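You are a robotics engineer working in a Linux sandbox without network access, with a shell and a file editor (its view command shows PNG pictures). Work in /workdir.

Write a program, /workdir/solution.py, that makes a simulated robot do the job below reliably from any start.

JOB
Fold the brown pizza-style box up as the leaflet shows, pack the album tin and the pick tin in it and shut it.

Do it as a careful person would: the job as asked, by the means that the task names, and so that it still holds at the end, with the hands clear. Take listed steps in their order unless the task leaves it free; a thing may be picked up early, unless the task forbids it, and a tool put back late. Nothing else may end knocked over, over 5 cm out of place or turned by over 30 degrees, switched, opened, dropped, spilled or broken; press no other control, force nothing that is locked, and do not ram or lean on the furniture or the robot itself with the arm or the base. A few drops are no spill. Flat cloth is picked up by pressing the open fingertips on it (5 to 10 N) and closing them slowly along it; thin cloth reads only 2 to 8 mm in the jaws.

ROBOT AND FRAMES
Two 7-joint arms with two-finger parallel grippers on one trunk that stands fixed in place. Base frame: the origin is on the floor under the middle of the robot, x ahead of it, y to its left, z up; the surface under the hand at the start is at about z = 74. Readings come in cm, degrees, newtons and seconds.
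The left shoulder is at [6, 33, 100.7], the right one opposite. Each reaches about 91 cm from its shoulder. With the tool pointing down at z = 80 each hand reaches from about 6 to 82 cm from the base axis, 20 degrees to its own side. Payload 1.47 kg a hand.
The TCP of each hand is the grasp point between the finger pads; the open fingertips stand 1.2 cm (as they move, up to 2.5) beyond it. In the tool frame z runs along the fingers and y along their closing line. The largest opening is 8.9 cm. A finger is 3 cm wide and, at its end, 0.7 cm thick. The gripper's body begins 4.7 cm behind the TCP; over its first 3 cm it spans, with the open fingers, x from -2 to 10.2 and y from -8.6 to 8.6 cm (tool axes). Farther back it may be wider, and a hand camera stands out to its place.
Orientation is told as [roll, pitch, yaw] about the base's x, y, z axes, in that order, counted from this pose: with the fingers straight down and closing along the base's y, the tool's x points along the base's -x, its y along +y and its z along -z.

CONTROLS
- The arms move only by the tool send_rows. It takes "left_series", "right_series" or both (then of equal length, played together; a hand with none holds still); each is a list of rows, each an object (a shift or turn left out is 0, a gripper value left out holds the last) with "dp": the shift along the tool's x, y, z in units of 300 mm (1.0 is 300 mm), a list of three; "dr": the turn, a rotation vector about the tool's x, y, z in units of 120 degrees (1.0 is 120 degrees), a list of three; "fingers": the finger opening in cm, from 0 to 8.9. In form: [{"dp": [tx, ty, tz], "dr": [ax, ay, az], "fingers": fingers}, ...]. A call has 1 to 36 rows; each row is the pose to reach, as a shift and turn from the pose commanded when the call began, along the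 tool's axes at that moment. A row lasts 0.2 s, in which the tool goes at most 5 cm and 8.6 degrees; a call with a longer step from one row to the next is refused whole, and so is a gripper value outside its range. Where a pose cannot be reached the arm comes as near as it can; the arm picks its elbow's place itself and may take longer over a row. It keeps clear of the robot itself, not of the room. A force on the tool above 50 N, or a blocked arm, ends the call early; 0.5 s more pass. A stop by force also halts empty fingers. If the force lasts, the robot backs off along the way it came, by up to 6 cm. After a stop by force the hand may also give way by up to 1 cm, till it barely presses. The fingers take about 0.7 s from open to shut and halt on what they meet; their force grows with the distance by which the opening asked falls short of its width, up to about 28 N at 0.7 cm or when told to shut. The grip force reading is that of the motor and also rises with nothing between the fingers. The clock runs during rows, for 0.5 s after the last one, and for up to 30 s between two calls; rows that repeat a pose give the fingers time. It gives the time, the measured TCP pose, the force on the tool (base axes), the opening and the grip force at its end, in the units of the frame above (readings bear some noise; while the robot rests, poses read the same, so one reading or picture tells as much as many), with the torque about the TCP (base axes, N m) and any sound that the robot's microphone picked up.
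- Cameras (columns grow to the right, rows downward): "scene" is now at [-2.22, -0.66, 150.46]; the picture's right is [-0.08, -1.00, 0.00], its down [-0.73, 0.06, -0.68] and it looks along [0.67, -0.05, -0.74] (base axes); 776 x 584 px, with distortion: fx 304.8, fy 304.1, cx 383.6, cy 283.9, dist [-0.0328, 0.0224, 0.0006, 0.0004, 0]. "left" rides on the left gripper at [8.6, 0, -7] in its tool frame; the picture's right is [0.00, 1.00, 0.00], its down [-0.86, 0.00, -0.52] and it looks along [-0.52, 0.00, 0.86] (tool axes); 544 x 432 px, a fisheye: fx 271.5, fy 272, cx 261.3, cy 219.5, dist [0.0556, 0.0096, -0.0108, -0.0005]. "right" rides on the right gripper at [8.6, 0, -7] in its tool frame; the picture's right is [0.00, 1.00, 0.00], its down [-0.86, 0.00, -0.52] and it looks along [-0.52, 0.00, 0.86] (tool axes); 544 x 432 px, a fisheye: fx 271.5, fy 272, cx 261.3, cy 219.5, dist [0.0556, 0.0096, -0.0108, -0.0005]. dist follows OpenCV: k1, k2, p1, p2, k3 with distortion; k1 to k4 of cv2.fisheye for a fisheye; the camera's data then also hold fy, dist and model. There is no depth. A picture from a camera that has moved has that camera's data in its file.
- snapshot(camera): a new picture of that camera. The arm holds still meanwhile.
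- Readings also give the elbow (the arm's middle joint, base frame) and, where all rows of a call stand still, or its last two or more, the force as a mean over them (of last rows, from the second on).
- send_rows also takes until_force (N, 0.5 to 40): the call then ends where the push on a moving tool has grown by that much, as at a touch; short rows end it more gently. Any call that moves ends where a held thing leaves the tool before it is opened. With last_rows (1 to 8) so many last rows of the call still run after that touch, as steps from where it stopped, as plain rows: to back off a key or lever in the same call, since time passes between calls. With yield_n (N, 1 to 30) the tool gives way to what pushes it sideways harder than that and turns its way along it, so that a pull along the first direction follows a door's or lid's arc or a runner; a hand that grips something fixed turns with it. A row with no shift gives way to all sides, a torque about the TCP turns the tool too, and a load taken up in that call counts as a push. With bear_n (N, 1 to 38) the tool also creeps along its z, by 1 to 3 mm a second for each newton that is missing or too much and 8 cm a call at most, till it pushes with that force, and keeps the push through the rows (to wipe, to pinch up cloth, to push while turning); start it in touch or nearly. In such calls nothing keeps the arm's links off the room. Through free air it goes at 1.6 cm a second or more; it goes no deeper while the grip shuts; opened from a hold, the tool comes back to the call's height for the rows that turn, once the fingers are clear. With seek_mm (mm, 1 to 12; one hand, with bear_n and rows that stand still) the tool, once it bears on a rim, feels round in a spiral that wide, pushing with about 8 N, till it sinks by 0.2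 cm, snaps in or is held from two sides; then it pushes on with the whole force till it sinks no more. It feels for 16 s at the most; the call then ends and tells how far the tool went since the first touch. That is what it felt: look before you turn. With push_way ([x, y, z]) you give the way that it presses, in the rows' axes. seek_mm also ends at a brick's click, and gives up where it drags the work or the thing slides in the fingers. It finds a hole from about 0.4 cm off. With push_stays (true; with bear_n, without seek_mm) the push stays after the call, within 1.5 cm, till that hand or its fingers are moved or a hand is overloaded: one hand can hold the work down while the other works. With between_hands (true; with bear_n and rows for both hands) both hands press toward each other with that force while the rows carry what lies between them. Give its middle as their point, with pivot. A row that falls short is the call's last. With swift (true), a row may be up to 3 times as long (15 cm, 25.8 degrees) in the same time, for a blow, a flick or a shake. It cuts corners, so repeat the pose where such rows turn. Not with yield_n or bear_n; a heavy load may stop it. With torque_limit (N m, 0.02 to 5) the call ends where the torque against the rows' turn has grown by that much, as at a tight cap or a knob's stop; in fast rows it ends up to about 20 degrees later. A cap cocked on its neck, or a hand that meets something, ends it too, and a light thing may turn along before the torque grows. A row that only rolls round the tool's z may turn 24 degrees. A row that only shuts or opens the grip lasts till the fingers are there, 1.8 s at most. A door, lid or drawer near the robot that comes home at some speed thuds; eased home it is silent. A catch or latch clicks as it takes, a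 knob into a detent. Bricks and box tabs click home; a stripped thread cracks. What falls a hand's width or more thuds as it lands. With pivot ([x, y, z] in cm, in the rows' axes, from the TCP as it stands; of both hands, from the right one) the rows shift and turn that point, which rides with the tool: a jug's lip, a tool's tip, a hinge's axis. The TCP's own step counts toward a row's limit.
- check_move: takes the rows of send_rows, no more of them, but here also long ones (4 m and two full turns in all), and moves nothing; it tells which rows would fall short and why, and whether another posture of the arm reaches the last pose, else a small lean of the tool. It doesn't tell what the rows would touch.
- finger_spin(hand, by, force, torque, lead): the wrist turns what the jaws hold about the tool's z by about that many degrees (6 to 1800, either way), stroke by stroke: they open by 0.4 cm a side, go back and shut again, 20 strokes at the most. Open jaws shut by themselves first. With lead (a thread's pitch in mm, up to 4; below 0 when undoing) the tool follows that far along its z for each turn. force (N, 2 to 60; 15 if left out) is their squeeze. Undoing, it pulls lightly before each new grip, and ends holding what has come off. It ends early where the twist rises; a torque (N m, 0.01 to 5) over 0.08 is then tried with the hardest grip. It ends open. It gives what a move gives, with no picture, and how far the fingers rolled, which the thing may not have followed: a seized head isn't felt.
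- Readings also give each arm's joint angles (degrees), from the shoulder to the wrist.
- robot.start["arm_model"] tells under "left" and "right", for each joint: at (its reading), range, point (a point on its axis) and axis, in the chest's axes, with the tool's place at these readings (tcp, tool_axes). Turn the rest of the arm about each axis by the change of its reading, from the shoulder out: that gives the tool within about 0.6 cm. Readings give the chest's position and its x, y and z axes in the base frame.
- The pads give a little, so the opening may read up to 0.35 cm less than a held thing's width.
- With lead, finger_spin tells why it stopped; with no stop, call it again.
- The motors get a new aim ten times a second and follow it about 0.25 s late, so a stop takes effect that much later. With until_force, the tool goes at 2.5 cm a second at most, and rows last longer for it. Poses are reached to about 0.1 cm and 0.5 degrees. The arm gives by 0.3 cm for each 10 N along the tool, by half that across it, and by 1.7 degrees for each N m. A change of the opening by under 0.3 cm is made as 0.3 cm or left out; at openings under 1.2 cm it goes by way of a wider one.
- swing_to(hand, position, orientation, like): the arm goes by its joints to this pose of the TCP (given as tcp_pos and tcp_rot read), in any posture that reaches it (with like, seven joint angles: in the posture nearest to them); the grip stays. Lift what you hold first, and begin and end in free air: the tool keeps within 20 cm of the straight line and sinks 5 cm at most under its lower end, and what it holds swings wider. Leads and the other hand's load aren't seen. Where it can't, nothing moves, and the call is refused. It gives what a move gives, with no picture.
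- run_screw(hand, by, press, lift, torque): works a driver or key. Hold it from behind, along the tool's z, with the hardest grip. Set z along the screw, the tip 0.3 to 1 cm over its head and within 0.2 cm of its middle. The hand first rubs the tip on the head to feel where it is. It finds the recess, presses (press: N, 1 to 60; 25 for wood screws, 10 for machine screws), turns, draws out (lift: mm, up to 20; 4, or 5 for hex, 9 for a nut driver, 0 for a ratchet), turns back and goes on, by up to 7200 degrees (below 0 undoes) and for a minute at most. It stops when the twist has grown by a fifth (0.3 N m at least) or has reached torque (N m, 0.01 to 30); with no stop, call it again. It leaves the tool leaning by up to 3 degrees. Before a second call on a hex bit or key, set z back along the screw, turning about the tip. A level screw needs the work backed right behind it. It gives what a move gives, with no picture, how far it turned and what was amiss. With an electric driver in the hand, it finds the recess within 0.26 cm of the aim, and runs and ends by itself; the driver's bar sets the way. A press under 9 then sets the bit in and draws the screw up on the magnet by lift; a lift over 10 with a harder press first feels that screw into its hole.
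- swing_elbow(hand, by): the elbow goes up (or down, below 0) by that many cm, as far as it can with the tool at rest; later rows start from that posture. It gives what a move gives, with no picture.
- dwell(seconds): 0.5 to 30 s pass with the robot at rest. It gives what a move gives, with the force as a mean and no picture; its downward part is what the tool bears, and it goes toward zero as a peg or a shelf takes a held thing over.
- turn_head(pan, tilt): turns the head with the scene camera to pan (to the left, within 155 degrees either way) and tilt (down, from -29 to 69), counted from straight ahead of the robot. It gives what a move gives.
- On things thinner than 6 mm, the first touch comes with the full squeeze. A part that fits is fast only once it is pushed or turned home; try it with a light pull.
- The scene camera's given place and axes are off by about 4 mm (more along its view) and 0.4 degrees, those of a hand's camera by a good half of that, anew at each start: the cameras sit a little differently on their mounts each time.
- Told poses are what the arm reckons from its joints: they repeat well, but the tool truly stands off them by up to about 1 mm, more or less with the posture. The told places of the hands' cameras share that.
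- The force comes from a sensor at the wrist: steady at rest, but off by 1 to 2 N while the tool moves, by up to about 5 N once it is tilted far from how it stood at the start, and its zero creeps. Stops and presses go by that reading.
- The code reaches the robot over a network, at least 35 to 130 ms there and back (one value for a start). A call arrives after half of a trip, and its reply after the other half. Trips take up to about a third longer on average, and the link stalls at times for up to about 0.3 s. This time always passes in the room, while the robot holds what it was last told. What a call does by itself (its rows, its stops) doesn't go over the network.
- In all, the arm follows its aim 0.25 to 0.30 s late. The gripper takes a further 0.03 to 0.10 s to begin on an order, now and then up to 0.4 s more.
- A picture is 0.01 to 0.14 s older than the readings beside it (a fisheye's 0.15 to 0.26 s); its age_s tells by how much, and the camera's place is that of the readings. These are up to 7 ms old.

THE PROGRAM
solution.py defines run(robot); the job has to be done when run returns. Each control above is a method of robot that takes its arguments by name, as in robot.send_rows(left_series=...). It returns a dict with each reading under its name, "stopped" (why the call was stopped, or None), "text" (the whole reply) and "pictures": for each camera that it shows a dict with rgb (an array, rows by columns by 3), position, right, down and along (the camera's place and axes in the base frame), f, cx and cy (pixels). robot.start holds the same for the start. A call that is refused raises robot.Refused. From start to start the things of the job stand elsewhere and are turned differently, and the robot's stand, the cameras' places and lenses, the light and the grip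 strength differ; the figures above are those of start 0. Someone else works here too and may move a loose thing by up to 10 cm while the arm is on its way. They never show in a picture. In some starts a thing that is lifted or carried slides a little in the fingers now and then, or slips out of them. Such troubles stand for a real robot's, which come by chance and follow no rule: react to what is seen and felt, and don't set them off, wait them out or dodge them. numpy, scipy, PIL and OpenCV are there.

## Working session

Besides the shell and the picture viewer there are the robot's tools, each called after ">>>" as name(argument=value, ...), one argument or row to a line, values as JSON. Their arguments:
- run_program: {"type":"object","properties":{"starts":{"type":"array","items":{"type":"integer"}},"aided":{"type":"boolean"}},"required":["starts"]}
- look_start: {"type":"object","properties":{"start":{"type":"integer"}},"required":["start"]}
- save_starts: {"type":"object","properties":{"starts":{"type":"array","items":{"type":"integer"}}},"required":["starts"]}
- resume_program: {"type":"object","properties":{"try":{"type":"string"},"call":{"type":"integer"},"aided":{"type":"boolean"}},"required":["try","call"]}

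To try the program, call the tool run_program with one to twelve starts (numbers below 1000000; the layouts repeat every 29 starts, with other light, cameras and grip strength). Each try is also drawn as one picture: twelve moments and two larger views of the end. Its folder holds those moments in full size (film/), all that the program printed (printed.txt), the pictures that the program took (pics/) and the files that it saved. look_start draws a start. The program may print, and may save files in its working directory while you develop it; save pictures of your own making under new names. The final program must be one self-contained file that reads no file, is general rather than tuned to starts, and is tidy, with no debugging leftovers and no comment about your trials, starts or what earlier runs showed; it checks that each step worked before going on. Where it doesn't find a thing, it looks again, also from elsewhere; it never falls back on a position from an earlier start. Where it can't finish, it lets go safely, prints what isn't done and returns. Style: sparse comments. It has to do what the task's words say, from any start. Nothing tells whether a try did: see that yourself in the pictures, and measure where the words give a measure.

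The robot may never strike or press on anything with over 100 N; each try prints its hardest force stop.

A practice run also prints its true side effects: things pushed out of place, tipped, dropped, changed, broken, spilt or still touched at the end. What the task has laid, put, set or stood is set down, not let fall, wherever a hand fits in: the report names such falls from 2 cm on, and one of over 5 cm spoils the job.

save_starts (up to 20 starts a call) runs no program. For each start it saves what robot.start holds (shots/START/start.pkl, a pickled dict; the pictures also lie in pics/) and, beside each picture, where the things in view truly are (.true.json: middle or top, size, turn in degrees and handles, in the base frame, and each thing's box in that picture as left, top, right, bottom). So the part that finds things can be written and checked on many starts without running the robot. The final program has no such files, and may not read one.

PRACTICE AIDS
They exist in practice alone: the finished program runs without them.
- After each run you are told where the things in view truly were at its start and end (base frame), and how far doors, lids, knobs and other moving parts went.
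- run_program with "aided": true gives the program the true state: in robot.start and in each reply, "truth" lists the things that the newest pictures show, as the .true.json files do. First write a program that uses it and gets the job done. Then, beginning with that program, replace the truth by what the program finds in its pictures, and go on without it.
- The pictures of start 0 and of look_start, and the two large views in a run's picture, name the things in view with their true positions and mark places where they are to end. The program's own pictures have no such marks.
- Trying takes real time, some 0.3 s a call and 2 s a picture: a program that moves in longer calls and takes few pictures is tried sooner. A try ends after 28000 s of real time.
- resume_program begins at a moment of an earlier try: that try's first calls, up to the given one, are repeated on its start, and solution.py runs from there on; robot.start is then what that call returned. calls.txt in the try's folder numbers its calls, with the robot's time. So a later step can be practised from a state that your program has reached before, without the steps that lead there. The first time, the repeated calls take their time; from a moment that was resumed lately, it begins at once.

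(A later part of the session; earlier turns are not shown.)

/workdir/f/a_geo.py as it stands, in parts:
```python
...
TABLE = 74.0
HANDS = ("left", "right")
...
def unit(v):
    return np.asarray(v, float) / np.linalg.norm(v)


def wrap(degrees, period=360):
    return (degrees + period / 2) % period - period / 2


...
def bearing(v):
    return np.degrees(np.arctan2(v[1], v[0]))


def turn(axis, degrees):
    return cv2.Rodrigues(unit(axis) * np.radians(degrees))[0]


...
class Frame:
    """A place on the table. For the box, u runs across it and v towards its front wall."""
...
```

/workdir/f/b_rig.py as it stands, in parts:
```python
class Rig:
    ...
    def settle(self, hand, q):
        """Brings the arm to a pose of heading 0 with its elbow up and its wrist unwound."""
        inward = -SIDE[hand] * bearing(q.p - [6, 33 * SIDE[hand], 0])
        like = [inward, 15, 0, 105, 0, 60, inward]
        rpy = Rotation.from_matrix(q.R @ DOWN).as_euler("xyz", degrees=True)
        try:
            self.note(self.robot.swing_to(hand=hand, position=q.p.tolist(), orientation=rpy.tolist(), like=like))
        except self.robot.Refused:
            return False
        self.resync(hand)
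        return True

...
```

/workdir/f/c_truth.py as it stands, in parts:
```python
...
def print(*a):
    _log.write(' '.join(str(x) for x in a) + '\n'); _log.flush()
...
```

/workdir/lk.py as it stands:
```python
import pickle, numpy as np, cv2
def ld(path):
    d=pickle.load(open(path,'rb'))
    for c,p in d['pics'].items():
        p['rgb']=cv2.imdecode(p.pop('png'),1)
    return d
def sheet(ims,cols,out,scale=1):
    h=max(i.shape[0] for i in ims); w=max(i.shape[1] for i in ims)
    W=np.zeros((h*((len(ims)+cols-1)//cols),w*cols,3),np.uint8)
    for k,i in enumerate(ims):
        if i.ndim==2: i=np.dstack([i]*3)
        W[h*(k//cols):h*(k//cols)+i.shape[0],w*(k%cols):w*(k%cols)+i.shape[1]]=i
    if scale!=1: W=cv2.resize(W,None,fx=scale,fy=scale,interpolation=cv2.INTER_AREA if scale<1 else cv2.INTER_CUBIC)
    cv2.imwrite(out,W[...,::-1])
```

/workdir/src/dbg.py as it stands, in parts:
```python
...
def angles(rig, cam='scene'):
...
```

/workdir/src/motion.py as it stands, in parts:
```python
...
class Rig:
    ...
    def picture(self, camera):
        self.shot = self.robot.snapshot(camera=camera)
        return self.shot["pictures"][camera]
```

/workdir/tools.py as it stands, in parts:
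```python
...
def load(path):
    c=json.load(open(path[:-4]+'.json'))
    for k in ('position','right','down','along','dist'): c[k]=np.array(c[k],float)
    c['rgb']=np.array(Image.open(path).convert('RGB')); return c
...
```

```bash
cd /workdir; cat > f/c_see.py <<'E'

def blank():
    """The panels: key, parent, and the outline, whose first edge is the crease."""
    def mirrored(half):
        return [(-half[0][0], half[0][1])] + half + [(-u, v) for u, v in half[:0:-1]]

    ear = [(9.4, 7.3), (14.15, 7.3), (14.15, 11.3), (13.1, 13.25), (9.4, 13.25)]
    wing = [(8.7, -26.4), (8.7, -13.5), (10.4, -14.1), (11.9, -15.9), (13.05, -18.5), (13.05, -24.8)]
    panels = [("base", None, mirrored([(9.2, -7.6), (9.2, 7.7)])),
              ("front", "base", mirrored([(9.15, 7.7), (9.15, 13.0)])),
              ("top", "front", mirrored([(9.0, 13.0), (9.0, 13.7)])),
              ("inner", "top", mirrored([(8.8, 13.7), (8.5, 18.55), (6.6, 18.85)])),
              ("back", "base", mirrored([(9.15, -7.6), (9.15, -12.9)])),
              ("lid", "back", mirrored([(8.7, -12.9), (8.7, -27.2)])),
              ("flap", "lid", mirrored([(8.15, -27.2), (7.0, -31.55)]))]
    for s in (1, -1):
        panels.append((("side", s), "base", np.array([(9.2, -7.3), (9.2, 7.3), (14.4, 7.3), (14.4, -7.3)]) * [s, 1]))
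        panels += [(("ear", s, t), ("side", s), np.array(ear) * [s, t]) for t in (1, -1)]
        panels.append((("wing", s), "lid", np.array(wing) * [s, 1]))
    return panels


class Shape:
    """The blank as hinged panels, with their edges cut into short pieces that can be sought in a picture."""

    def __init__(self):
        self.keys, parents, outlines = zip(*blank())
        self.parents = [self.keys.index(k) if k else None for k in parents]
        self.outlines = [np.c_[np.array(o, float), np.zeros(len(o))] for o in outlines]
        self.bounds = np.zeros((len(outlines), 6, 3)) - [0, 0, 1]
        pieces = []
        for i, outline in enumerate(self.outlines):
            for j, (a, b) in enumerate(zip(outline, np.roll(outline, -1, 0))):
                out = unit(np.cross(b - a, Z))
                out *= np.sign(out @ (a - outline.mean(0)))
                self.bounds[i, j] = *out[:2], -out @ a
                n = int(np.linalg.norm(b - a) / 2 + 0.6)
                pieces += [(a + (b - a) * (k + 0.5) / n, (b - a) / n, out, i, j == 0 and i > 0) for k in range(n)]
        self.middle, self.span, self.out, self.panel, self.crease = map(np.array, zip(*pieces))
        self.folds = [np.cross(self.bounds[i, 0] * [-1, -1, 0], Z) for i in range(len(outlines))]

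    def frames(self, state):
        R, t = [turn(Z, state["yaw"])], [np.array([state["x"], state["y"], TABLE + 0.15])]
        for key, k, outline, axis in list(zip(self.keys, self.parents, self.outlines, self.folds))[1:]:
            R.append(R[k] @ turn(axis, state[key]))
            t.append(t[k] + (R[k] - R[-1]) @ outline[0])
        return np.array(R), np.array(t)

    def corners(self, state):
        return [outline @ R.T + t for outline, R, t in zip(self.outlines, *self.frames(state))]

    def place(self, frames, points, panel):
        return np.einsum("nij,nj->ni", frames[0][panel], points) + frames[1][panel]

    def covered(self, frames, eye, points, panel):
        R, t = frames
        a, b = np.einsum("pji,pj->pi", R, eye - t), np.einsum("pji,npj->npi", R, points[:, None] - t)
        k = a[:, 2] / (a[:, 2] - b[..., 2] + 1e-9)
        hit = a + k[..., None] * (b - a)
        hit[..., 2] = 1
        inside = (np.einsum("npi,pei->npe", hit, self.bounds) < 0).all(2) & (k > 0) & (k < 1.01)
        inside[np.arange(len(points)), panel] = False
        return inside.any(1)

    def below(self, key):
        """The panels that move with a hinge."""
        found = [self.keys.index(key)]
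        for i, k in enumerate(self.parents):
            found += [i] * (k in found)
        return found


SHAPE = Shape()


class View:
    """One picture, with measures of colour that don't depend on the light."""

    def __init__(self, name, picture):
        self.name, self.lens = name, picture
        self.log = np.log(picture["rgb"].astype(np.float32) + 6)
        soft = cv2.GaussianBlur(self.log, (0, 0), 0.8)
        light, warm, red = soft[..., 1], soft[..., 0] - soft[..., 2], soft[..., 0] - soft[..., 1]
        white = (light > np.percentile(light, 60)) & (warm < 0.25) & (warm > -0.15)
        self.light, self.warm, self.red = (m - np.median(m[white]) if white.any() else m for m in (light, warm, red))
        dark = cv2.morphologyEx(np.uint8((self.light < -1.0) & (self.warm < 0.3)), cv2.MORPH_OPEN, np.ones((5, 5)))
        self.clear = 1 - cv2.dilate(dark, np.ones((7, 7))).astype(np.float32)
        if name != "scene":
            self.clear[int(picture["cy"] + 0.55 * picture["fy"]):] = 0
        self.mount(np.zeros(6))

    def mount(self, fix):
        """Corrects the camera's given place (cm) and turn (degrees), in its own axes."""
        axes = np.array([self.lens[k] for k in ("right", "down", "along")])
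        self.eye, self.axes = self.lens["position"] + fix[:3] @ axes, cv2.Rodrigues(np.radians(fix[3:]))[0] @ axes

    def project(self, points):
        c, k = self.lens, self.lens["dist"]
        x, y, z = np.moveaxis((points - self.eye) @ self.axes.T, -1, 0)
        if c["model"] == "fisheye":
            r = np.hypot(x, y) + 1e-9
            t = np.minimum(np.arctan2(r, z), 1.45)
            s = t * np.polyval([*k[3::-1], 1], t * t) / r
            a, b = x * s, y * s
        else:
            x, y = x / np.maximum(z, 1), y / np.maximum(z, 1)
            r2 = x * x + y * y
            s = np.polyval([k[4], k[1], k[0], 1], r2)
            a = x * s + 2 * k[2] * x * y + k[3] * (r2 + 2 * x * x)
            b = y * s + 2 * k[3] * x * y + k[2] * (r2 + 2 * y * y)
        return np.stack([c["cx"] + c["f"] * a, c["cy"] + c["fy"] * b], -1)

    def sample(self, image, pixels):
        spots = pixels.reshape(len(pixels), -1, 2).astype(np.float32)
        return cv2.remap(image, spots, None, cv2.INTER_LINEAR).reshape(pixels.shape[:-1] + image.shape[2:])

    def plan(self, image, xs, ys, z=0.0):
        """The picture as seen from above, rows along x and columns along y, at a height over the table."""
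        return self.sample(image, self.project(np.stack(np.broadcast_arrays(xs[:, None], ys, TABLE + z), -1)))

    def cardboard(self):
        """1 on brown card, -1 on the pale table, 0 on anything else."""
        card = (self.warm > 0.2) & (self.warm < 0.95) & (self.red < 0.06 + 0.4 * self.warm)
        return (card - 1.0 * (np.abs(self.warm) < 0.17)).astype(np.float32) * self.clear


class Edges:
    """The pieces of the box's edges that a view shows, and how well the picture bears them out at each offset."""

    def __init__(self, view, state, radius, panels=None):
        s, frames = SHAPE, SHAPE.frames(state)
        i = np.flatnonzero(np.isin(s.panel, panels)) if panels else np.arange(len(s.panel))
        panel = s.panel[i]
        eye = np.einsum("nji,nj->ni", frames[0][panel], view.eye - frames[1][panel]) - s.middle[i]
        level = np.abs([state.get(k, 0) for k in s.keys])[panel] < 20
        line = s.crease[i] & level
        hidden = s.covered(frames, view.eye, s.place(frames, s.middle[i] + s.out[i] * np.where(line, -0.3, 0.5)[:, None], panel), panel)
        face = np.sign(eye[:, 2]) * (np.einsum("ni,ni->n", eye, s.out[i]) < 0) * 2 - np.sign(eye[:, 2])
        local = s.middle[i] + Z * 0.15 * np.where(line, 1, face)[:, None]
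        middle, other, inward, a, b = (view.project(s.place(frames, local + d, panel)) for d in
                                       (0, -Z * 0.3 * face[:, None], -0.3 * s.out[i], -s.span[i] / 2, s.span[i] / 2))
        length = np.linalg.norm(b - a, axis=1) + 1e-6
        normal = (b - a)[:, ::-1] * [1, -1] / length[:, None]
        normal *= np.where(np.einsum("ni,ni->n", normal, 2 * middle - inward - other) < 0, -1, 1)[:, None]
        keep = ~hidden & (length > 5) & ~(line & ((eye[:, 2] < 0) | np.isin(panel, (2, 3))))
        keep &= (view.sample(view.clear, np.stack([a, b, middle + 4 * normal, middle - 4 * normal], 1)) > 0.9).all(1)
        width = np.einsum("ni,ni->n", normal, middle - other) * (face * eye[:, 2] < 0) * ~s.crease[i]
        self.view, self.local, self.panel, self.normal = view, local[keep], panel[keep], normal[keep]
        self.line = line[keep]
        self.pixels, self.offsets = middle[keep], np.arange(-radius, radius + 0.1, 0.5)
        self.match = np.zeros((0, len(self.offsets)))
        if keep.any():
            self.match = self.respond((b - a)[keep], width[keep])

    def respond(self, span, width):
        def profile(shift):
            across = (self.offsets + np.reshape(shift, (-1, 1)))[..., None] * self.normal[:, None]
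            along = np.linspace(-0.4, 0.4, 6)[:, None] * span[:, None]
            spots = self.pixels[:, None, None] + along[:, :, None] + across[:, None]
            return self.view.sample(self.view.log, spots).mean(1)

        def trough(centre, half):
            low, a, b = (profile(centre + d).mean(2) for d in (0, -half, half))
            return np.maximum(0, (a + b) / 2 - low - 0.4 * np.abs(a - b))

        rise = profile(1) - profile(-1)
        step = np.hypot(0.7 * rise.mean(2), 1.5 * (rise[..., 0] - rise[..., 2]))
        cut = trough(-width / 2, np.abs(width) / 2 + 1.5) * np.clip(width / 1.5, 0, 1)[:, None]
        e = np.where(self.line[:, None], 3 * trough(0, 3), step + cut)
        return e / (e + 0.2)

    def shift(self, state):
        moved = self.view.project(SHAPE.place(SHAPE.frames(state), self.local, self.panel))
        return np.einsum("ni,ni->n", moved - self.pixels, self.normal)

    def peaks(self):
        pull = np.exp(-0.5 * (self.offsets / (1.5 * self.offsets[-1])) ** 2)
        k = np.clip(np.argmax(self.match * pull, 1), 1, len(self.offsets) - 2)
        a, b, c = (self.match[np.arange(len(k)), k + d] for d in (-1, 0, 1))
        return self.offsets[k] + 0.25 * np.clip((c - a) / np.maximum(2 * b - a - c, 1e-6), -1, 1), b


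def mounted(views, state):
    for view in views:
        view.mount(np.array([state.get((view.name, k), 0.0) for k in range(6)]))


def refine(views, state, spread, radii=(8, 5, 3, 2)):
    """Fits the entries of the state that spread names, each held to its first value by that much."""
    keys, first, state = list(spread), dict(state), dict(state)
    prior = np.diag([spread[k] ** -2.0 for k in keys])
    for radius in radii:
        mounted(views, state)
        edges = [Edges(view, state, radius) for view in views]
        offset, strength = np.concatenate([e.peaks() for e in edges], 1)
        J = np.zeros((len(offset), len(keys)))
        for j, key in enumerate(keys):
            nudged = {**state, key: state.get(key, 0) + 0.02}
            mounted(views, nudged)
            J[:, j] = np.concatenate([e.shift(nudged) for e in edges]) / 0.02
        drift, d = np.array([state.get(k, 0) - first.get(k, 0) for k in keys]), np.zeros(len(keys))
        for scale in (radius, radius / 2, radius / 3, radius / 4):
            w = np.clip(strength - 0.2, 0, 1) / (1 + ((offset - J @ d) / scale) ** 2) ** 2
            d = np.linalg.solve(J.T * w @ J + prior, J.T * w @ offset - prior @ drift)
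        state.update({k: state.get(k, 0) + x for k, x in zip(keys, d)})
    mounted(views, state)
    return state


def support(views, state, panels=None):
    """For each visible piece of edge, how clearly the pictures show it there."""
    return np.concatenate([Edges(view, state, 1, panels).match.max(1) for view in views])


def hinge(views, state, key, angles):
    panels = SHAPE.below(key)
    scores = [np.sum(support(views, {**state, key: a}, panels) - 0.3) for a in angles]
    return float(angles[np.argmax(scores)])


def search(views, state, radius, spins, count=1):
    """Matches the box's outline with the card seen from above; gives the best places near the state's."""
    cell, half = 0.5, 80
    grid = np.arange(-half - int(radius / cell), half + int(radius / cell) + 1) * cell
    plans = [view.plan(view.cardboard(), state["x"] + grid, state["y"] + grid) for view in views]
    found = []
    for spin in spins:
        total, corners = 0, SHAPE.corners({**state, "yaw": state["yaw"] + spin})
        for view, plan in zip(views, plans):
            mask = np.zeros((2 * half + 1, 2 * half + 1), np.uint8)
            for p in corners:
                p = view.eye + (p - view.eye) * ((view.eye[2] - TABLE) / np.maximum(view.eye[2] - p[:, 2:], 5))
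                p = (p[:, 1::-1] - [state["y"], state["x"]]) / cell + half
                cv2.fillPoly(mask, [np.int32(p * 16)], 1, shift=4)
            rim, ring = mask - cv2.erode(mask, np.ones((13, 13))), cv2.dilate(mask, np.ones((11, 11))) - mask
            pattern = 0.6 * rim / rim.sum() + 0.4 * mask / mask.sum() - ring / ring.sum()
            total = total + cv2.matchTemplate(plan, np.float32(pattern), cv2.TM_CCORR) / len(views)
        i, j = np.unravel_index(np.argmax(total), total.shape)
        found.append((total[i, j], {**state, "x": state["x"] + grid[i + half], "y": state["y"] + grid[j + half],
                                    "yaw": state["yaw"] + spin}))
    return sorted(found, key=lambda f: -f[0])[:count]
E
cat > vt.py <<'E'
import time, glob, json, pickle
exec(open('/workdir/f/a_geo.py').read()); exec(open('/workdir/f/c_see.py').read())
from lk import *
np.set_printoptions(precision=2,suppress=True,linewidth=200)
FLAT={k:0.0 for k in SHAPE.keys[1:]}
def truestate(d):
    s={**FLAT,**d['fold'],'x':d['box'][0],'y':d['box'][1],'yaw':d['box'][2]}
    for k in (1,-1):
        if ('side',k) not in d['fold'] or (s['side',k]==0 and abs(s['ear',k,1])>20): s['side',k]=s['side',-k]
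    return s
def draw(view,state,scale=2,crop=True):
    im=cv2.resize(view.lens['rgb'],None,fx=scale,fy=scale,interpolation=cv2.INTER_CUBIC)
    e=Edges(view,state,1)
    for p,n,m in zip(e.pixels,e.normal,e.match.max(1)):
        t=n[::-1]*[1,-1]*3; q=(p+0.5)*scale-0.5
        cv2.line(im,tuple(np.int32((q-t*scale)*16).tolist()),tuple(np.int32((q+t*scale)*16).tolist()),(0,255,0) if m>0.45 else (0,0,255) if m>0.3 else (255,0,0),1,cv2.LINE_AA,4)
    return im[:int(300*scale)] if crop else im
def views_of(d,cams=('left','right')): return [View(c,d['pics'][c]) for c in cams if c in d['pics']]
POSE={'x':2,'y':2,'yaw':4}
E
python3 - <<'E'
from vt import *
ims=[]
for f in ['043_start0/look03','043_start0/look09','044_start0/look05']:
    d=ld('runs/'+f+'.pkl'); V=views_of(d); s=truestate(d)
    t=time.time(); r=refine(V,s,POSE); print(f,[round(r[k]-s[k],2) for k in POSE],time.time()-t,support(V,r).mean())
    ims+=[draw(v,r,1.8) for v in V]
sheet(ims,2,'/tmp/m.png')
E
```

```text
043_start0/look03 [np.float64(0.17), np.float64(0.09), np.float64(-0.36)] 0.08827829360961914 0.5481197774058858
043_start0/look09 [np.float64(0.18), np.float64(0.19), np.float64(0.08)] 0.0873568058013916 0.4931377810333015
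044_start0/look05 [np.float64(0.2), np.float64(-0.04), np.float64(-0.25)] 0.08535981178283691 0.5665673111065578
```

View /tmp/m.png

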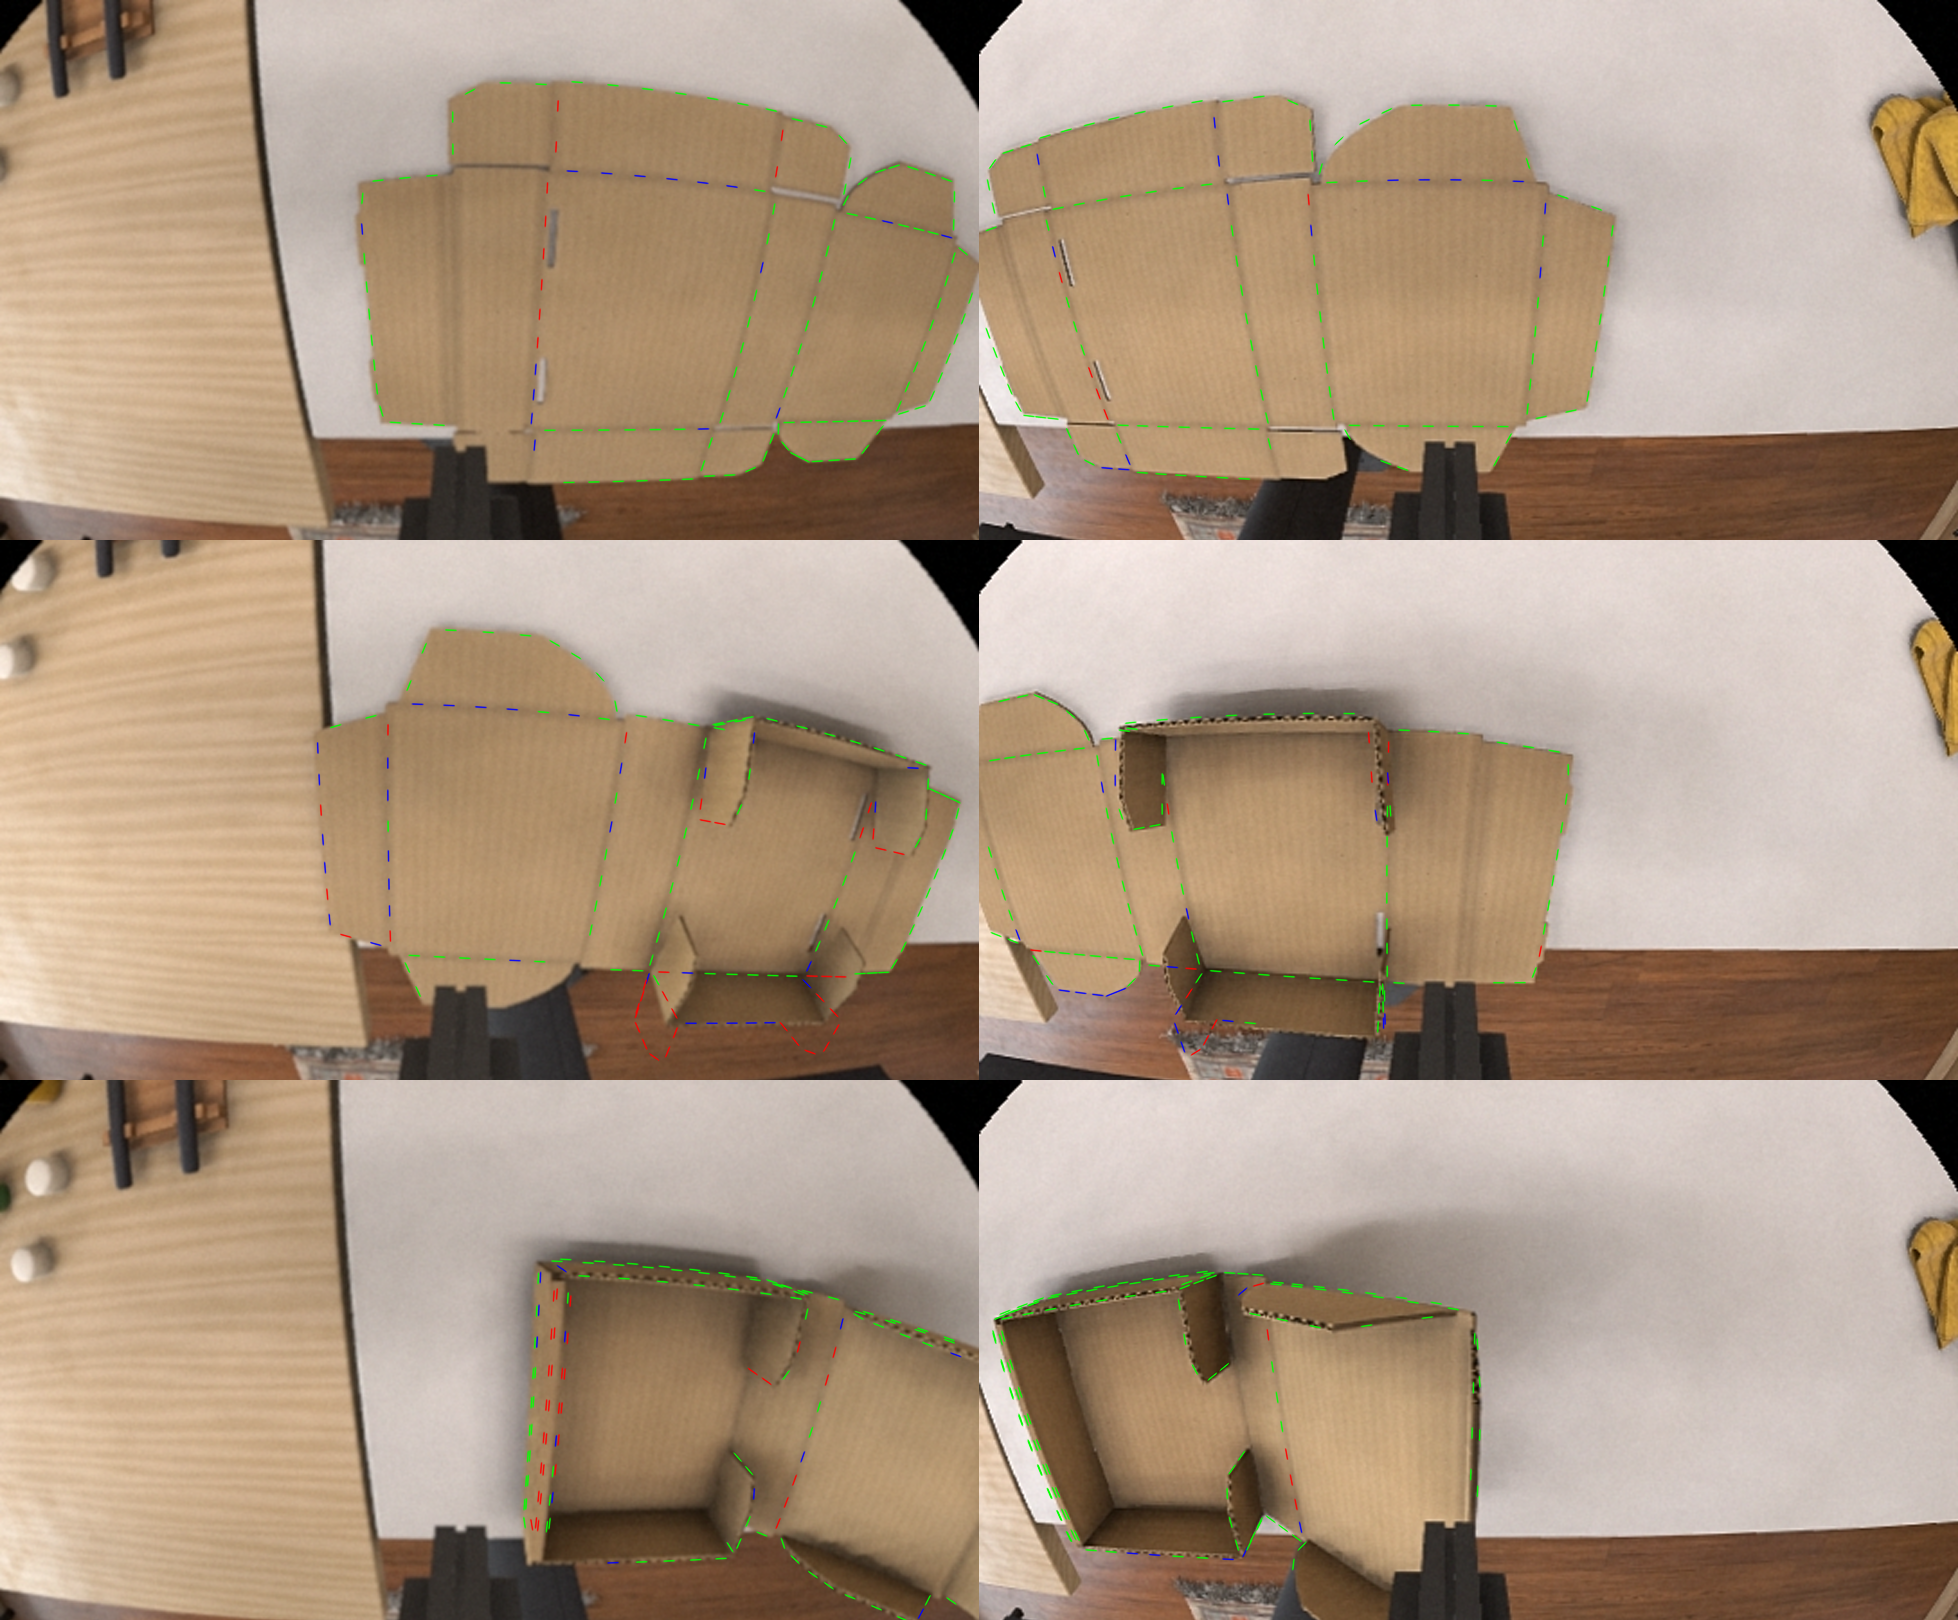

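```bash
cd /workdir; sed -i "s/s\['side',k\]==0 and/abs(s['side',k])<3 and/" vt.py; cat >> vt.py <<'E'
def shot(s):
    st=pickle.load(open(f'shots/{s}/start.pkl','rb')); T={}
    for f in glob.glob(f'shots/{s}/pics/*.true.json'):
        t=json.load(open(f)); t=t['things'] if isinstance(t,dict) else t
        T.update({x['name'].replace('brown pizza-style box','').strip():x for x in t})
    c=T['']['centre']; yaw=T['']['yaw']+180
    for n in ('back wall','lid','front wall','inner wall','lid flap'):
        if n in T: yaw=bearing(np.array(T[n]['axis'])*(1 if n in ('front wall','inner wall') else -1)); break
    return st,{**FLAT,'x':c[0],'y':c[1],'yaw':yaw},T
def CAM(n,p=0.25,r=0.25): return {(n,k):(p if k<3 else r) for k in range(6)}
E
cat > v1.py <<'E'
from vt import *
res={}; fixes=[]
for s in range(29):
    st,state,T=shot(s)
    for n in HANDS:
        v=View(n,st['pictures'][n])
        if len(Edges(v,state,1).panel)<60: continue
        r=refine([v],state,{**CAM(n),'yaw':0.2},(5,3,2,2))
        fixes.append([r[n,k] for k in range(6)])
        e=Edges(v,r,3); off,strength=e.peaks()
        fr=SHAPE.frames(r)
        for k in range(len(off)):
            i=np.argmin(np.linalg.norm(SHAPE.middle[:,:2]-e.local[k,:2],axis=1)+10*(SHAPE.panel!=e.panel[k]))
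            px=(v.project(SHAPE.place(fr,e.local[k:k+1]+0.1*SHAPE.out[i],e.panel[k:k+1]))[0]-e.pixels[k])@e.normal[k]/0.1
            if strength[k]>0.3 and abs(px)>5: res.setdefault(i,[]).append(off[k]/px)
fixes=np.array(fixes); print(len(fixes),fixes.mean(0),fixes.std(0))
last=None
for i in sorted(res):
    key=(SHAPE.keys[SHAPE.panel[i]],tuple(SHAPE.out[i,:2].round(2)))
    if key!=last: print(); print(key[0],np.array(key[1]),'C' if SHAPE.crease[i] else '',SHAPE.middle[i,:2],end=': '); last=key
    print(f'{np.median(res[i])*100:.0f}({len(res[i])})',end=' ')
E
python3 v1.py
```

```text
50 [ 0.06  0.06  0.03  0.07 -0.05  0.02] [0.12 0.08 0.14 0.08 0.1  0.08]

front [ 0. -1.] C [-8.13  7.7 ]: -3(29) 1(29) -1(28) -4(28) -3(26) -2(24) -0(24) 1(22) 10(18) 
inner [1.   0.06]  [ 8.75 14.51]: 1(16) 3(15) 2(15) 
inner [0.16 0.99]  [ 7.55 18.7 ]: 2(21) 
inner [0. 1.]  [ 5.66 18.85]: 12(22) 8(23) -16(23) -17(23) -16(22) 7(23) 10(23) 
inner [-0.16  0.99]  [-7.55 18.7 ]: -2(22) 
inner [-1.    0.06]  [-8.55 17.74]: 2(33) 0(33) -0(34) 
back [-0.  1.] C [-8.13 -7.6 ]: 0(29) -2(28) -6(30) -4(30) 1(28) 2(26) 4(23) 4(23) 2(21) 
lid [-0.  1.] C [ -7.73 -12.9 ]: -6(25) 4(25) -0(25) -6(26) -4(25) -3(24) -3(24) -4(23) -13(23) 
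flap [-0.  1.] C [ -7.13 -27.2 ]: 2(19) 5(20) 3(20) 3(20) 6(19) 2(20) 2(19) 3(16) 
flap [ 0.97 -0.26]  [  7.86 -28.29]: 4(11) 4(10) 
flap [-0. -1.]  [  6.   -31.55]: 4(15) 4(14) 5(15) 6(16) 5(17) 5(18) 6(18) 
flap [-0.97 -0.26]  [ -7.29 -30.46]: -1(19) -0(22) 
('side', 1) [-1. -0.] C [ 9.2  -6.26]: 2(13) 2(14) 6(14) 4(16) 6(16) 4(16) 8(16) 
('side', 1) [ 1. -0.]  [14.4   6.26]: -4(13) -2(12) -0(12) -4(11) -4(11) -4(12) -4(12) 
('ear', 1, 1) [ 0. -1.] C [10.59  7.3 ]: 2(17) 4(15) 
('ear', 1, 1) [1. 0.]  [14.15  8.3 ]: 3(13) 5(13) 
('ear', 1, 1) [0.88 0.47]  [13.62 12.28]: 8(14) 
('ear', 1, 1) [0. 1.]  [12.18 13.25]: -1(17) -1(19) 
('ear', 1, -1) [-0.  1.] C [10.59 -7.3 ]: 4(18) 5(15) 
('ear', 1, -1) [ 1. -0.]  [14.15 -8.3 ]: 2(12) 2(12) 
('ear', 1, -1) [ 0.88 -0.47]  [ 13.62 -12.28]: 3(13) 
('ear', 1, -1) [-0. -1.]  [ 12.18 -13.25]: -3(18) -5(19) 
('wing', 1) [-1. -0.] C [  8.7  -25.48]: 4(12) 2(12) 2(12) 6(12) 6(12) 4(12) 3(12) 
('wing', 1) [0.33 0.94]  [  9.55 -13.8 ]: -8(17) 
('wing', 1) [0.77 0.64]  [ 11.15 -15.  ]: -11(11) 
('wing', 1) [0.91 0.4 ]  [ 12.19 -16.55]: -8(10) 2(10) 
('wing', 1) [ 1. -0.]  [ 13.05 -19.55]: 5(11) 3(11) 4(10) 
('wing', 1) [ 0.35 -0.94]  [ 11.96 -25.2 ]: -1(14) 4(14) 
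('side', -1) [1. 0.] C [-9.2  -6.26]: 8(34) 7(35) 14(36) 14(37) 9(37) 8(37) 5(37) 
('side', -1) [-1.  0.]  [-14.4    6.26]: -4(37) -3(36) -3(36) -4(36) -3(35) -3(35) -4(35) 
('ear', -1, 1) [-0. -1.] C [-10.59   7.3 ]: 1(28) -6(30) 
('ear', -1, 1) [-1. -0.]  [-14.15   8.3 ]: 4(37) 2(37) 
('ear', -1, 1) [-0.88  0.47]  [-13.62  12.28]: 5(37) 
('ear', -1, 1) [-0.  1.]  [-12.18  13.25]: 0(25) 0(24) 
('ear', -1, -1) [0. 1.] C [-10.59  -7.3 ]: 6(29) 3(28) 
('ear', -1, -1) [-1.  0.]  [-14.15  -8.3 ]: 3(35) 3(35) 
('ear', -1, -1) [-0.88 -0.47]  [-13.62 -12.28]: 4(34) 
('ear', -1, -1) [ 0. -1.]  [-12.18 -13.25]: -2(24) -2(24) 
('wing', -1) [1. 0.] C [ -8.7  -25.48]: 3(19) 7(21) 5(24) -0(26) -0(26) 1(27) -3(28) 
('wing', -1) [-0.33  0.94]  [ -9.55 -13.8 ]: -7(23) 
('wing', -1) [-0.77  0.64]  [-11.15 -15.  ]: -13(22) 
('wing', -1) [-0.91  0.4 ]  [-12.19 -16.55]: -10(23) 2(22) 
('wing', -1) [-1.  0.]  [-13.05 -19.55]: 7(29) 7(26) 5(24) 
('wing', -1) [-0.35 -0.94]  [-11.96 -25.2 ]: 0(19) 7(20) 
```

```bash
cd /workdir; python3 - <<'E'
s=open('f/c_see.py').read()
s=s.replace("(14.15, 7.3), (14.15, 11.3), (13.1, 13.25), (9.4, 13.25)]","(14.18, 7.3), (14.18, 11.35), (13.15, 13.23), (9.4, 13.23)]")
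s=s.replace("(8.7, -13.5), (10.4, -14.1), (11.9, -15.9), (13.05, -18.5), (13.05, -24.8)]","(8.7, -13.5), (10.35, -14.2), (11.8, -16.0), (13.1, -18.6), (13.1, -24.8)]")
s=s.replace("(8.5, 18.55), (6.6, 18.85)]","(8.5, 18.7)]").replace("(7.0, -31.55)","(7.0, -31.6)")
s=s.replace("[(9.2, -7.6), (9.2, 7.7)]","[(9.15, -7.6), (9.15, 7.7)]")
s=s.replace('''        panels.append((("side", s), "base", np.array([(9.2, -7.3), (9.2, 7.3), (14.4, 7.3), (14.4, -7.3)]) * [s, 1]))''','''        panels.append((("side", s), "base", np.array(side) * [s, 1]))''')
s=s.replace("    ear = [","    side = [(9.15, -7.3), (9.15, 7.3), (14.37, 7.3), (14.37, -7.3)]\n    ear = [")
s=s.replace("        self.middle, self.span,","        pieces = [p for p in pieces if not (p[0][1] > 18.6 and 2.5 < abs(p[0][0]) < 7)]  # the tabs\n        self.middle, self.span,")
open('f/c_see.py','w').write(s)
E
python3 - <<'E'
from vt import *
ims=[]
for s in (0,4,18,22,26,25):
    st,state,T=shot(s); v=View('scene',st['pictures']['scene'])
    xs=np.arange(100,55,-0.2); ys=np.arange(55,-45,-0.2)
    im=v.plan(v.lens['rgb'],xs,ys,1.7)
    m=np.dstack([v.plan(v.red,xs,ys,1.7)*400,np.zeros(im.shape[:2]),-v.plan(v.warm,xs,ys,1.7)*400]).clip(0,255).astype(np.uint8)
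    ims+=[im,m]
sheet(ims,4,'/tmp/m.png',0.9)
E
```

```text
(no output)
```

View /tmp/m.png

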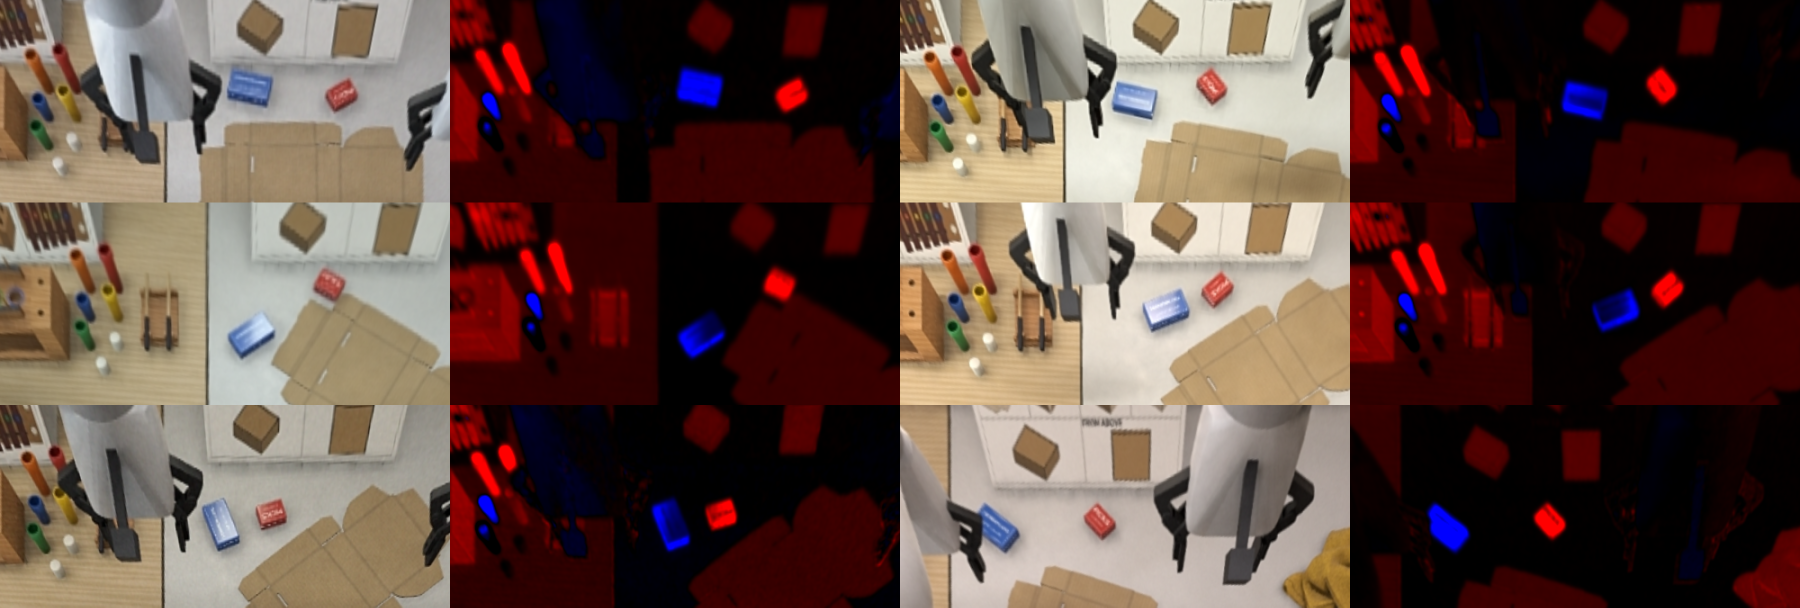

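```bash
cd /workdir; python3 - <<'E'
s=open('f/c_see.py').read()
s=s[:s.index("def search(views")]
s=s.replace("(self.light < -1.0) & (self.warm < 0.3)","(self.light < -1.0) & (np.abs(self.warm) < 0.3)")
s=s.replace('''

class Edges:''','''
    def paint(self, colour):
        share = (-self.warm - 0.1) / 0.2 if colour == "blue" else (self.red - 0.4 * self.warm - 0.08) / 0.15
        return np.clip(share, 0, 1) * self.clear


class Edges:''')
s+='''def search(views, maps, solid, near, radius, spins, size, cell):
    """Slides a solid's outline over the maps, seen from above. Gives the best score and place, near a guess."""
    half = int(size / cell)
    grid = np.arange(-half - int(radius / cell), half + int(radius / cell) + 1) * cell
    plans = [view.plan(m, near.o[0] + grid, near.o[1] + grid) for view, m in zip(views, maps)]
    best, band = (-9, near), np.ones((11, 11))
    for yaw in near.yaw + np.array(spins):
        total, parts = 0, solid(Frame(*near.o[:2], yaw))
        for view, plan in zip(views, plans):
            mask = np.zeros((2 * half + 1, 2 * half + 1), np.uint8)
            for p in parts:
                p = view.eye + (p - view.eye) * (view.eye[2] - TABLE) / np.maximum(view.eye[2] - p[:, 2:], 5)
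                p = (p - near.o)[:, 1::-1] / cell + half
                cv2.fillConvexPoly(mask, cv2.convexHull(np.int32(p * 16)), 1, shift=4)
            rim, ring = mask - cv2.erode(mask, band), cv2.dilate(mask, band) - mask
            pattern = 0.6 * rim / rim.sum() + 0.4 * mask / mask.sum() - ring / ring.sum()
            total = total + cv2.matchTemplate(plan, np.float32(pattern), cv2.TM_CCORR) / len(views)
        i, j = np.unravel_index(np.argmax(total), total.shape)
        if total[i, j] > best[0]:
            best = total[i, j], Frame(near.o[0] + grid[i + half], near.o[1] + grid[j + half], yaw)
    return best


def placed(state, box):
    return {**state, "x": box.o[0], "y": box.o[1], "yaw": box.yaw}


def white_table(view):
    """The pale table's near edge and left border, as far as the view shows them."""
    xs, ys = np.arange(22, 64, 0.1), np.arange(-60, 62, 0.5)
    white = view.plan(np.float32((np.abs(view.warm) < 0.2) & (view.light > -0.7)) * view.clear, xs, ys) > 0.5
    _, labels, stats, _ = cv2.connectedComponentsWithStats(cv2.morphologyEx(np.uint8(white), cv2.MORPH_OPEN, np.ones((15, 3))))
    if len(stats) < 2:
        return [], []
    table = labels == 1 + np.argmax(stats[1:, cv2.CC_STAT_AREA])
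    clear = view.plan(view.clear, xs, ys) > 0.9
    first = [(np.argmax(c), j) for j, c in enumerate(table.T) if c.any() and abs(ys[j] - view.eye[1]) < 32]
    return ([xs[i] - 0.05 for i, j in first if i > 10 and clear[i - 10, j]],
            [ys[np.flatnonzero(r)[-1]] for r in table if r.any()])


class Eyes:
    """Keeps the box's place, the angles of its creases and the corrections of the hands' cameras."""
    PLACE = {"x": 2, "y": 2, "yaw": 4}

    def __init__(self, rig):
        self.rig = rig
        self.state = placed({key: 0.0 for key in SHAPE.keys[1:]}, Frame(58, -5, 0))

    @property
    def box(self):
        return Frame(self.state["x"], self.state["y"], self.state["yaw"])

    def expect(self, box):
        self.state = placed(self.state, box)

    def take(self, *cameras):
        views = []
        for name in cameras:
            reply = self.rig.robot.snapshot(camera=name)
            self.rig.hear(reply)
            views.append(View(name, reply["pictures"][name]))
        mounted(views, self.state)
        return views

    def outline(self, views, radius, spins):
        return search(views, [v.cardboard() for v in views], lambda box: SHAPE.corners(placed(self.state, box)),
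                      self.box, radius, spins, 45, 0.5)

    def discover(self):
        """Seeks the box all over the table with the head's camera."""
        views = self.take("scene")
        self.expect(Frame(56, -5, 0))
        score, box = self.outline(views, 32, range(0, 360, 6))
        self.expect(box)
        self.expect(self.outline(views, 4, range(-6, 7, 2))[1])
        return score > 0.8

    def track(self, views, moved=(), spin=18):
        """Fits the box to the views, with any angle for the creases just moved. Tells whether it fits."""
        bent = {k: 4 for k in SHAPE.keys[1:] if abs(self.state[k]) > 10 and k not in moved}
        fits = []
        for box in (self.box, self.outline(views, 13, range(-spin, spin + 1, 3))[1]):
            state = refine(views, placed(self.state, box), self.PLACE)
            for key in list(moved) * 2:
                state[key] = hinge(views, state, key, np.arange(0, 112, 2))
                state = refine(views, state, self.PLACE, (3,))
            state = refine(views, state, {**self.PLACE, **bent, **{k: 4 for k in moved}}, (4, 3, 2, 2))
            seen = support(views, state)
            fits.append((np.sum(seen > 0.35) / max(len(seen), 60), state))
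        self.quality, state = max(fits, key=lambda f: f[0])
        if self.quality > 0.5:
            self.state = state
        return self.quality > 0.5

    def calibrate(self, views):
        spread = {(h, k): 0.3 for h in HANDS for k in range(6)}
        self.state = refine(views, self.state, {**self.PLACE, **spread}, (6, 4, 3, 2, 2, 1.5))

    def tin(self, tin, camera, near, radius):
        def solid(place):
            return [np.array([place(u * tin.length / 2, v * tin.width / 2, z)
                              for u in (-1, 1) for v in (-1, 1) for z in (0, tin.height)])]

        views = self.take(camera)
        maps = [views[0].paint(tin.colour)]
        _, place = search(views, maps, solid, near, radius, range(0, 180, 10), 10, 0.3)
        score, place = search(views, maps, solid, place, 1.5, range(-10, 11), 10, 0.12)
        return place if score > 0.4 else None
'''
open('f/c_see.py','w').write(s)
E
cat > v2.py <<'E'
from vt import *
import sys
NM={k:(k if isinstance(k,str) else k[0][0]+''.join('+' if x>0 else '-' for x in k[1:])) for k in SHAPE.keys}
e=Eyes(None)
looks=[ld(f) for f in sorted(glob.glob('runs/043_start0/look*.pkl'))+sorted(glob.glob('runs/044_start0/look*.pkl'))]
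looks=[d for d in looks if 'left' in d['pics'] and 'right' in d['pics']]
e.state=truestate(looks[2]); e.calibrate(views_of(looks[2])); print({k:round(v,2) for k,v in e.state.items() if k[0] in HANDS})
for d in looks[:3]: print('table',[[np.round(np.percentile(x,[10,50,90]),2) for x in white_table(v)] for v in views_of(d)])
prev=truestate(looks[0]); e.state.update(FLAT); rng=np.random.default_rng(0)
for d in looks[1:]:
    s=truestate(d); V=views_of(d); mounted(V,e.state)
    moved=[k for k in SHAPE.keys[1:] if abs(s[k]-prev[k])>12]
    for k in moved: e.state[k]=s[k]+rng.uniform(-10,10)
    e.expect(Frame(s['x']+rng.uniform(-6,6),s['y']+rng.uniform(-6,6),s['yaw']+rng.uniform(-10,10)))
    t=time.time(); ok=e.track(V,moved); r=e.state
    print(f"{ok} q={e.quality:.2f} {time.time()-t:.1f}s",np.array([r['x']-s['x'],r['y']-s['y'],wrap(r['yaw']-s['yaw'])]),' '.join(f"{NM[k]}{'*'*(k in moved)}={r[k]-s[k]:.0f}" for k in SHAPE.keys[1:] if s[k]>10))
    prev=s
E
python3 v2.py
```

```text
{('left', 0): np.float64(0.12), ('left', 1): np.float64(-0.0), ('left', 2): np.float64(0.06), ('left', 3): np.float64(-0.03), ('left', 4): np.float64(-0.01), ('left', 5): np.float64(-0.12), ('right', 0): np.float64(-0.12), ('right', 1): np.float64(0.04), ('right', 2): np.float64(-0.11), ('right', 3): np.float64(-0.01), ('right', 4): np.float64(0.06), ('right', 5): np.float64(0.14)}
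table [[array([40.25, 40.35, 40.35]), array([19., 19., 19.])], [array([40.07, 40.25, 40.35]), array([-39.5,  14.5,  18.5])]]Traceback (most recent call last):
  File "/workdir/v2.py", line 8, in <module>
    for d in looks[:3]: print('table',[[np.round(np.percentile(x,[10,50,90]),2) for x in white_table(v)] for v in views_of(d)])
                                                 ~~~~~~~~~~~~~^^^^^^^^^^^^^^
    return _quantile_unchecked(
        a, q, axis, out, overwrite_input, method, keepdims, weights)
    return _ureduce(a,
                    func=_quantile_ureduce_func,
    ...<5 lines>...
                    overwrite_input=overwrite_input,
                    method=method)
    r = func(a, **kwargs)
    result = _quantile(arr,
                       quantiles=q,
    ...<2 lines>...
                       out=out,
                       weights=wgt)
    slices_having_nans = np.isnan(arr[-1, ...])
                                  ~~~^^^^^^^^^
IndexError: index -1 is out of bounds for axis 0 with size 0
```

```bash
cd /workdir; sed -i 's/for d in looks\[:3\]: print/for d in looks[:0]: print/' v2.py; python3 v2.py | tail -n +2
```

```text
True q=0.96 0.5s [ 0.14  0.11 -0.44] 
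True q=0.97 0.5s [ 0.15  0.18 -0.4 ] 
True q=0.98 1.5s [ 0.11  0.21 -0.3 ] s-*=1
True q=0.92 0.5s [ 0.13  0.24 -0.32] s-=0
True q=0.85 0.5s [ 0.08  0.3  -0.45] s-=-0
True q=0.89 3.6s [ 0.15  0.26 -0.31] s+*=0 e++*=-1 s-=2 e-+*=-3
True q=0.88 2.6s [ 0.19  0.25 -0.11] s+=-0 e++=-1 e+-*=1 s-=1 e-+=-2 e--*=1
True q=0.87 0.6s [0.17 0.2  0.03] s+=-1 e++=-1 e+-=0 s-=0 e-+=-2 e--=1
True q=0.88 1.8s [ 0.2   0.27 -0.19] top*=1 s+=-1 e++=-0 e+-=-0 s-=0 e-+=-1 e--=1
True q=0.90 1.9s [ 0.15  0.23 -0.06] front*=-0 top=2 s+=-0 e++=-1 e+-=0 s-=1 e-+=-2 e--=1
True q=0.91 7.0s [ 0.09  0.28 -0.37] front*=-1 top*=-6 inner*=3 s+*=4 e++=-4 e+-=1 s-*=-0 e-+=-7 e--=1
True q=0.90 1.7s [ 0.19  0.29 -0.33] front=-1 top=-7 inner=3 s+=5 e++=-4 e+-=1 w+*=-76 s-=-0 e-+=-7 e--=1
True q=0.91 0.7s [ 0.19  0.27 -0.35] front=-1 top=-7 inner=3 s+=5 e++=-3 e+-=2 w+=-75 s-=0 e-+=-6 e--=1
True q=0.83 0.6s [ 0.18  0.17 -0.32] front=1 top=-8 inner=3 s+=0 e++=-4 e+-=-0 w+=-75 s-=2 e-+=-7 e--=-1
True q=0.80 1.6s [ 0.19  0.11 -0.44] front=1 top=-8 inner=3 s+=0 e++=-4 e+-=-1 w+=-75 s-=3 e-+=-7 e--=-1 w-*=-85
True q=0.80 1.6s [ 0.19  0.15 -0.49] front=1 top=-8 inner=3 flap*=-0 s+=0 e++=-4 e+-=-1 w+=-76 s-=4 e-+=-7 e--=-1 w-=-85
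True q=0.76 1.7s [ 0.19  0.03 -0.19] front=1 top=-10 inner=5 back*=0 flap=-0 s+=0 e++=-5 e+-=-1 w+=-76 s-=4 e-+=-7 e--=-1 w-=-85
True q=0.79 0.7s [ 0.24  0.08 -0.21] front=1 top=-11 inner=5 back=0 flap=-0 s+=1 e++=-5 e+-=-1 w+=-76 s-=3 e-+=-7 e--=-1 w-=-85
True q=0.80 0.6s [ 0.22  0.03 -0.25] front=1 top=-11 inner=4 back=0 flap=-0 s+=-0 e++=-5 e+-=-1 w+=-76 s-=4 e-+=-7 e--=-0 w-=-85
True q=0.78 4.6s [ 0.21  0.18 -0.1 ] front=-0 top*=-94 inner*=-10 back*=-0 lid*=1 flap*=-17 s+=1 e++=-4 e+-=1 w+=-75 s-=3 e-+=-6 e--=-2 w-=-85
```

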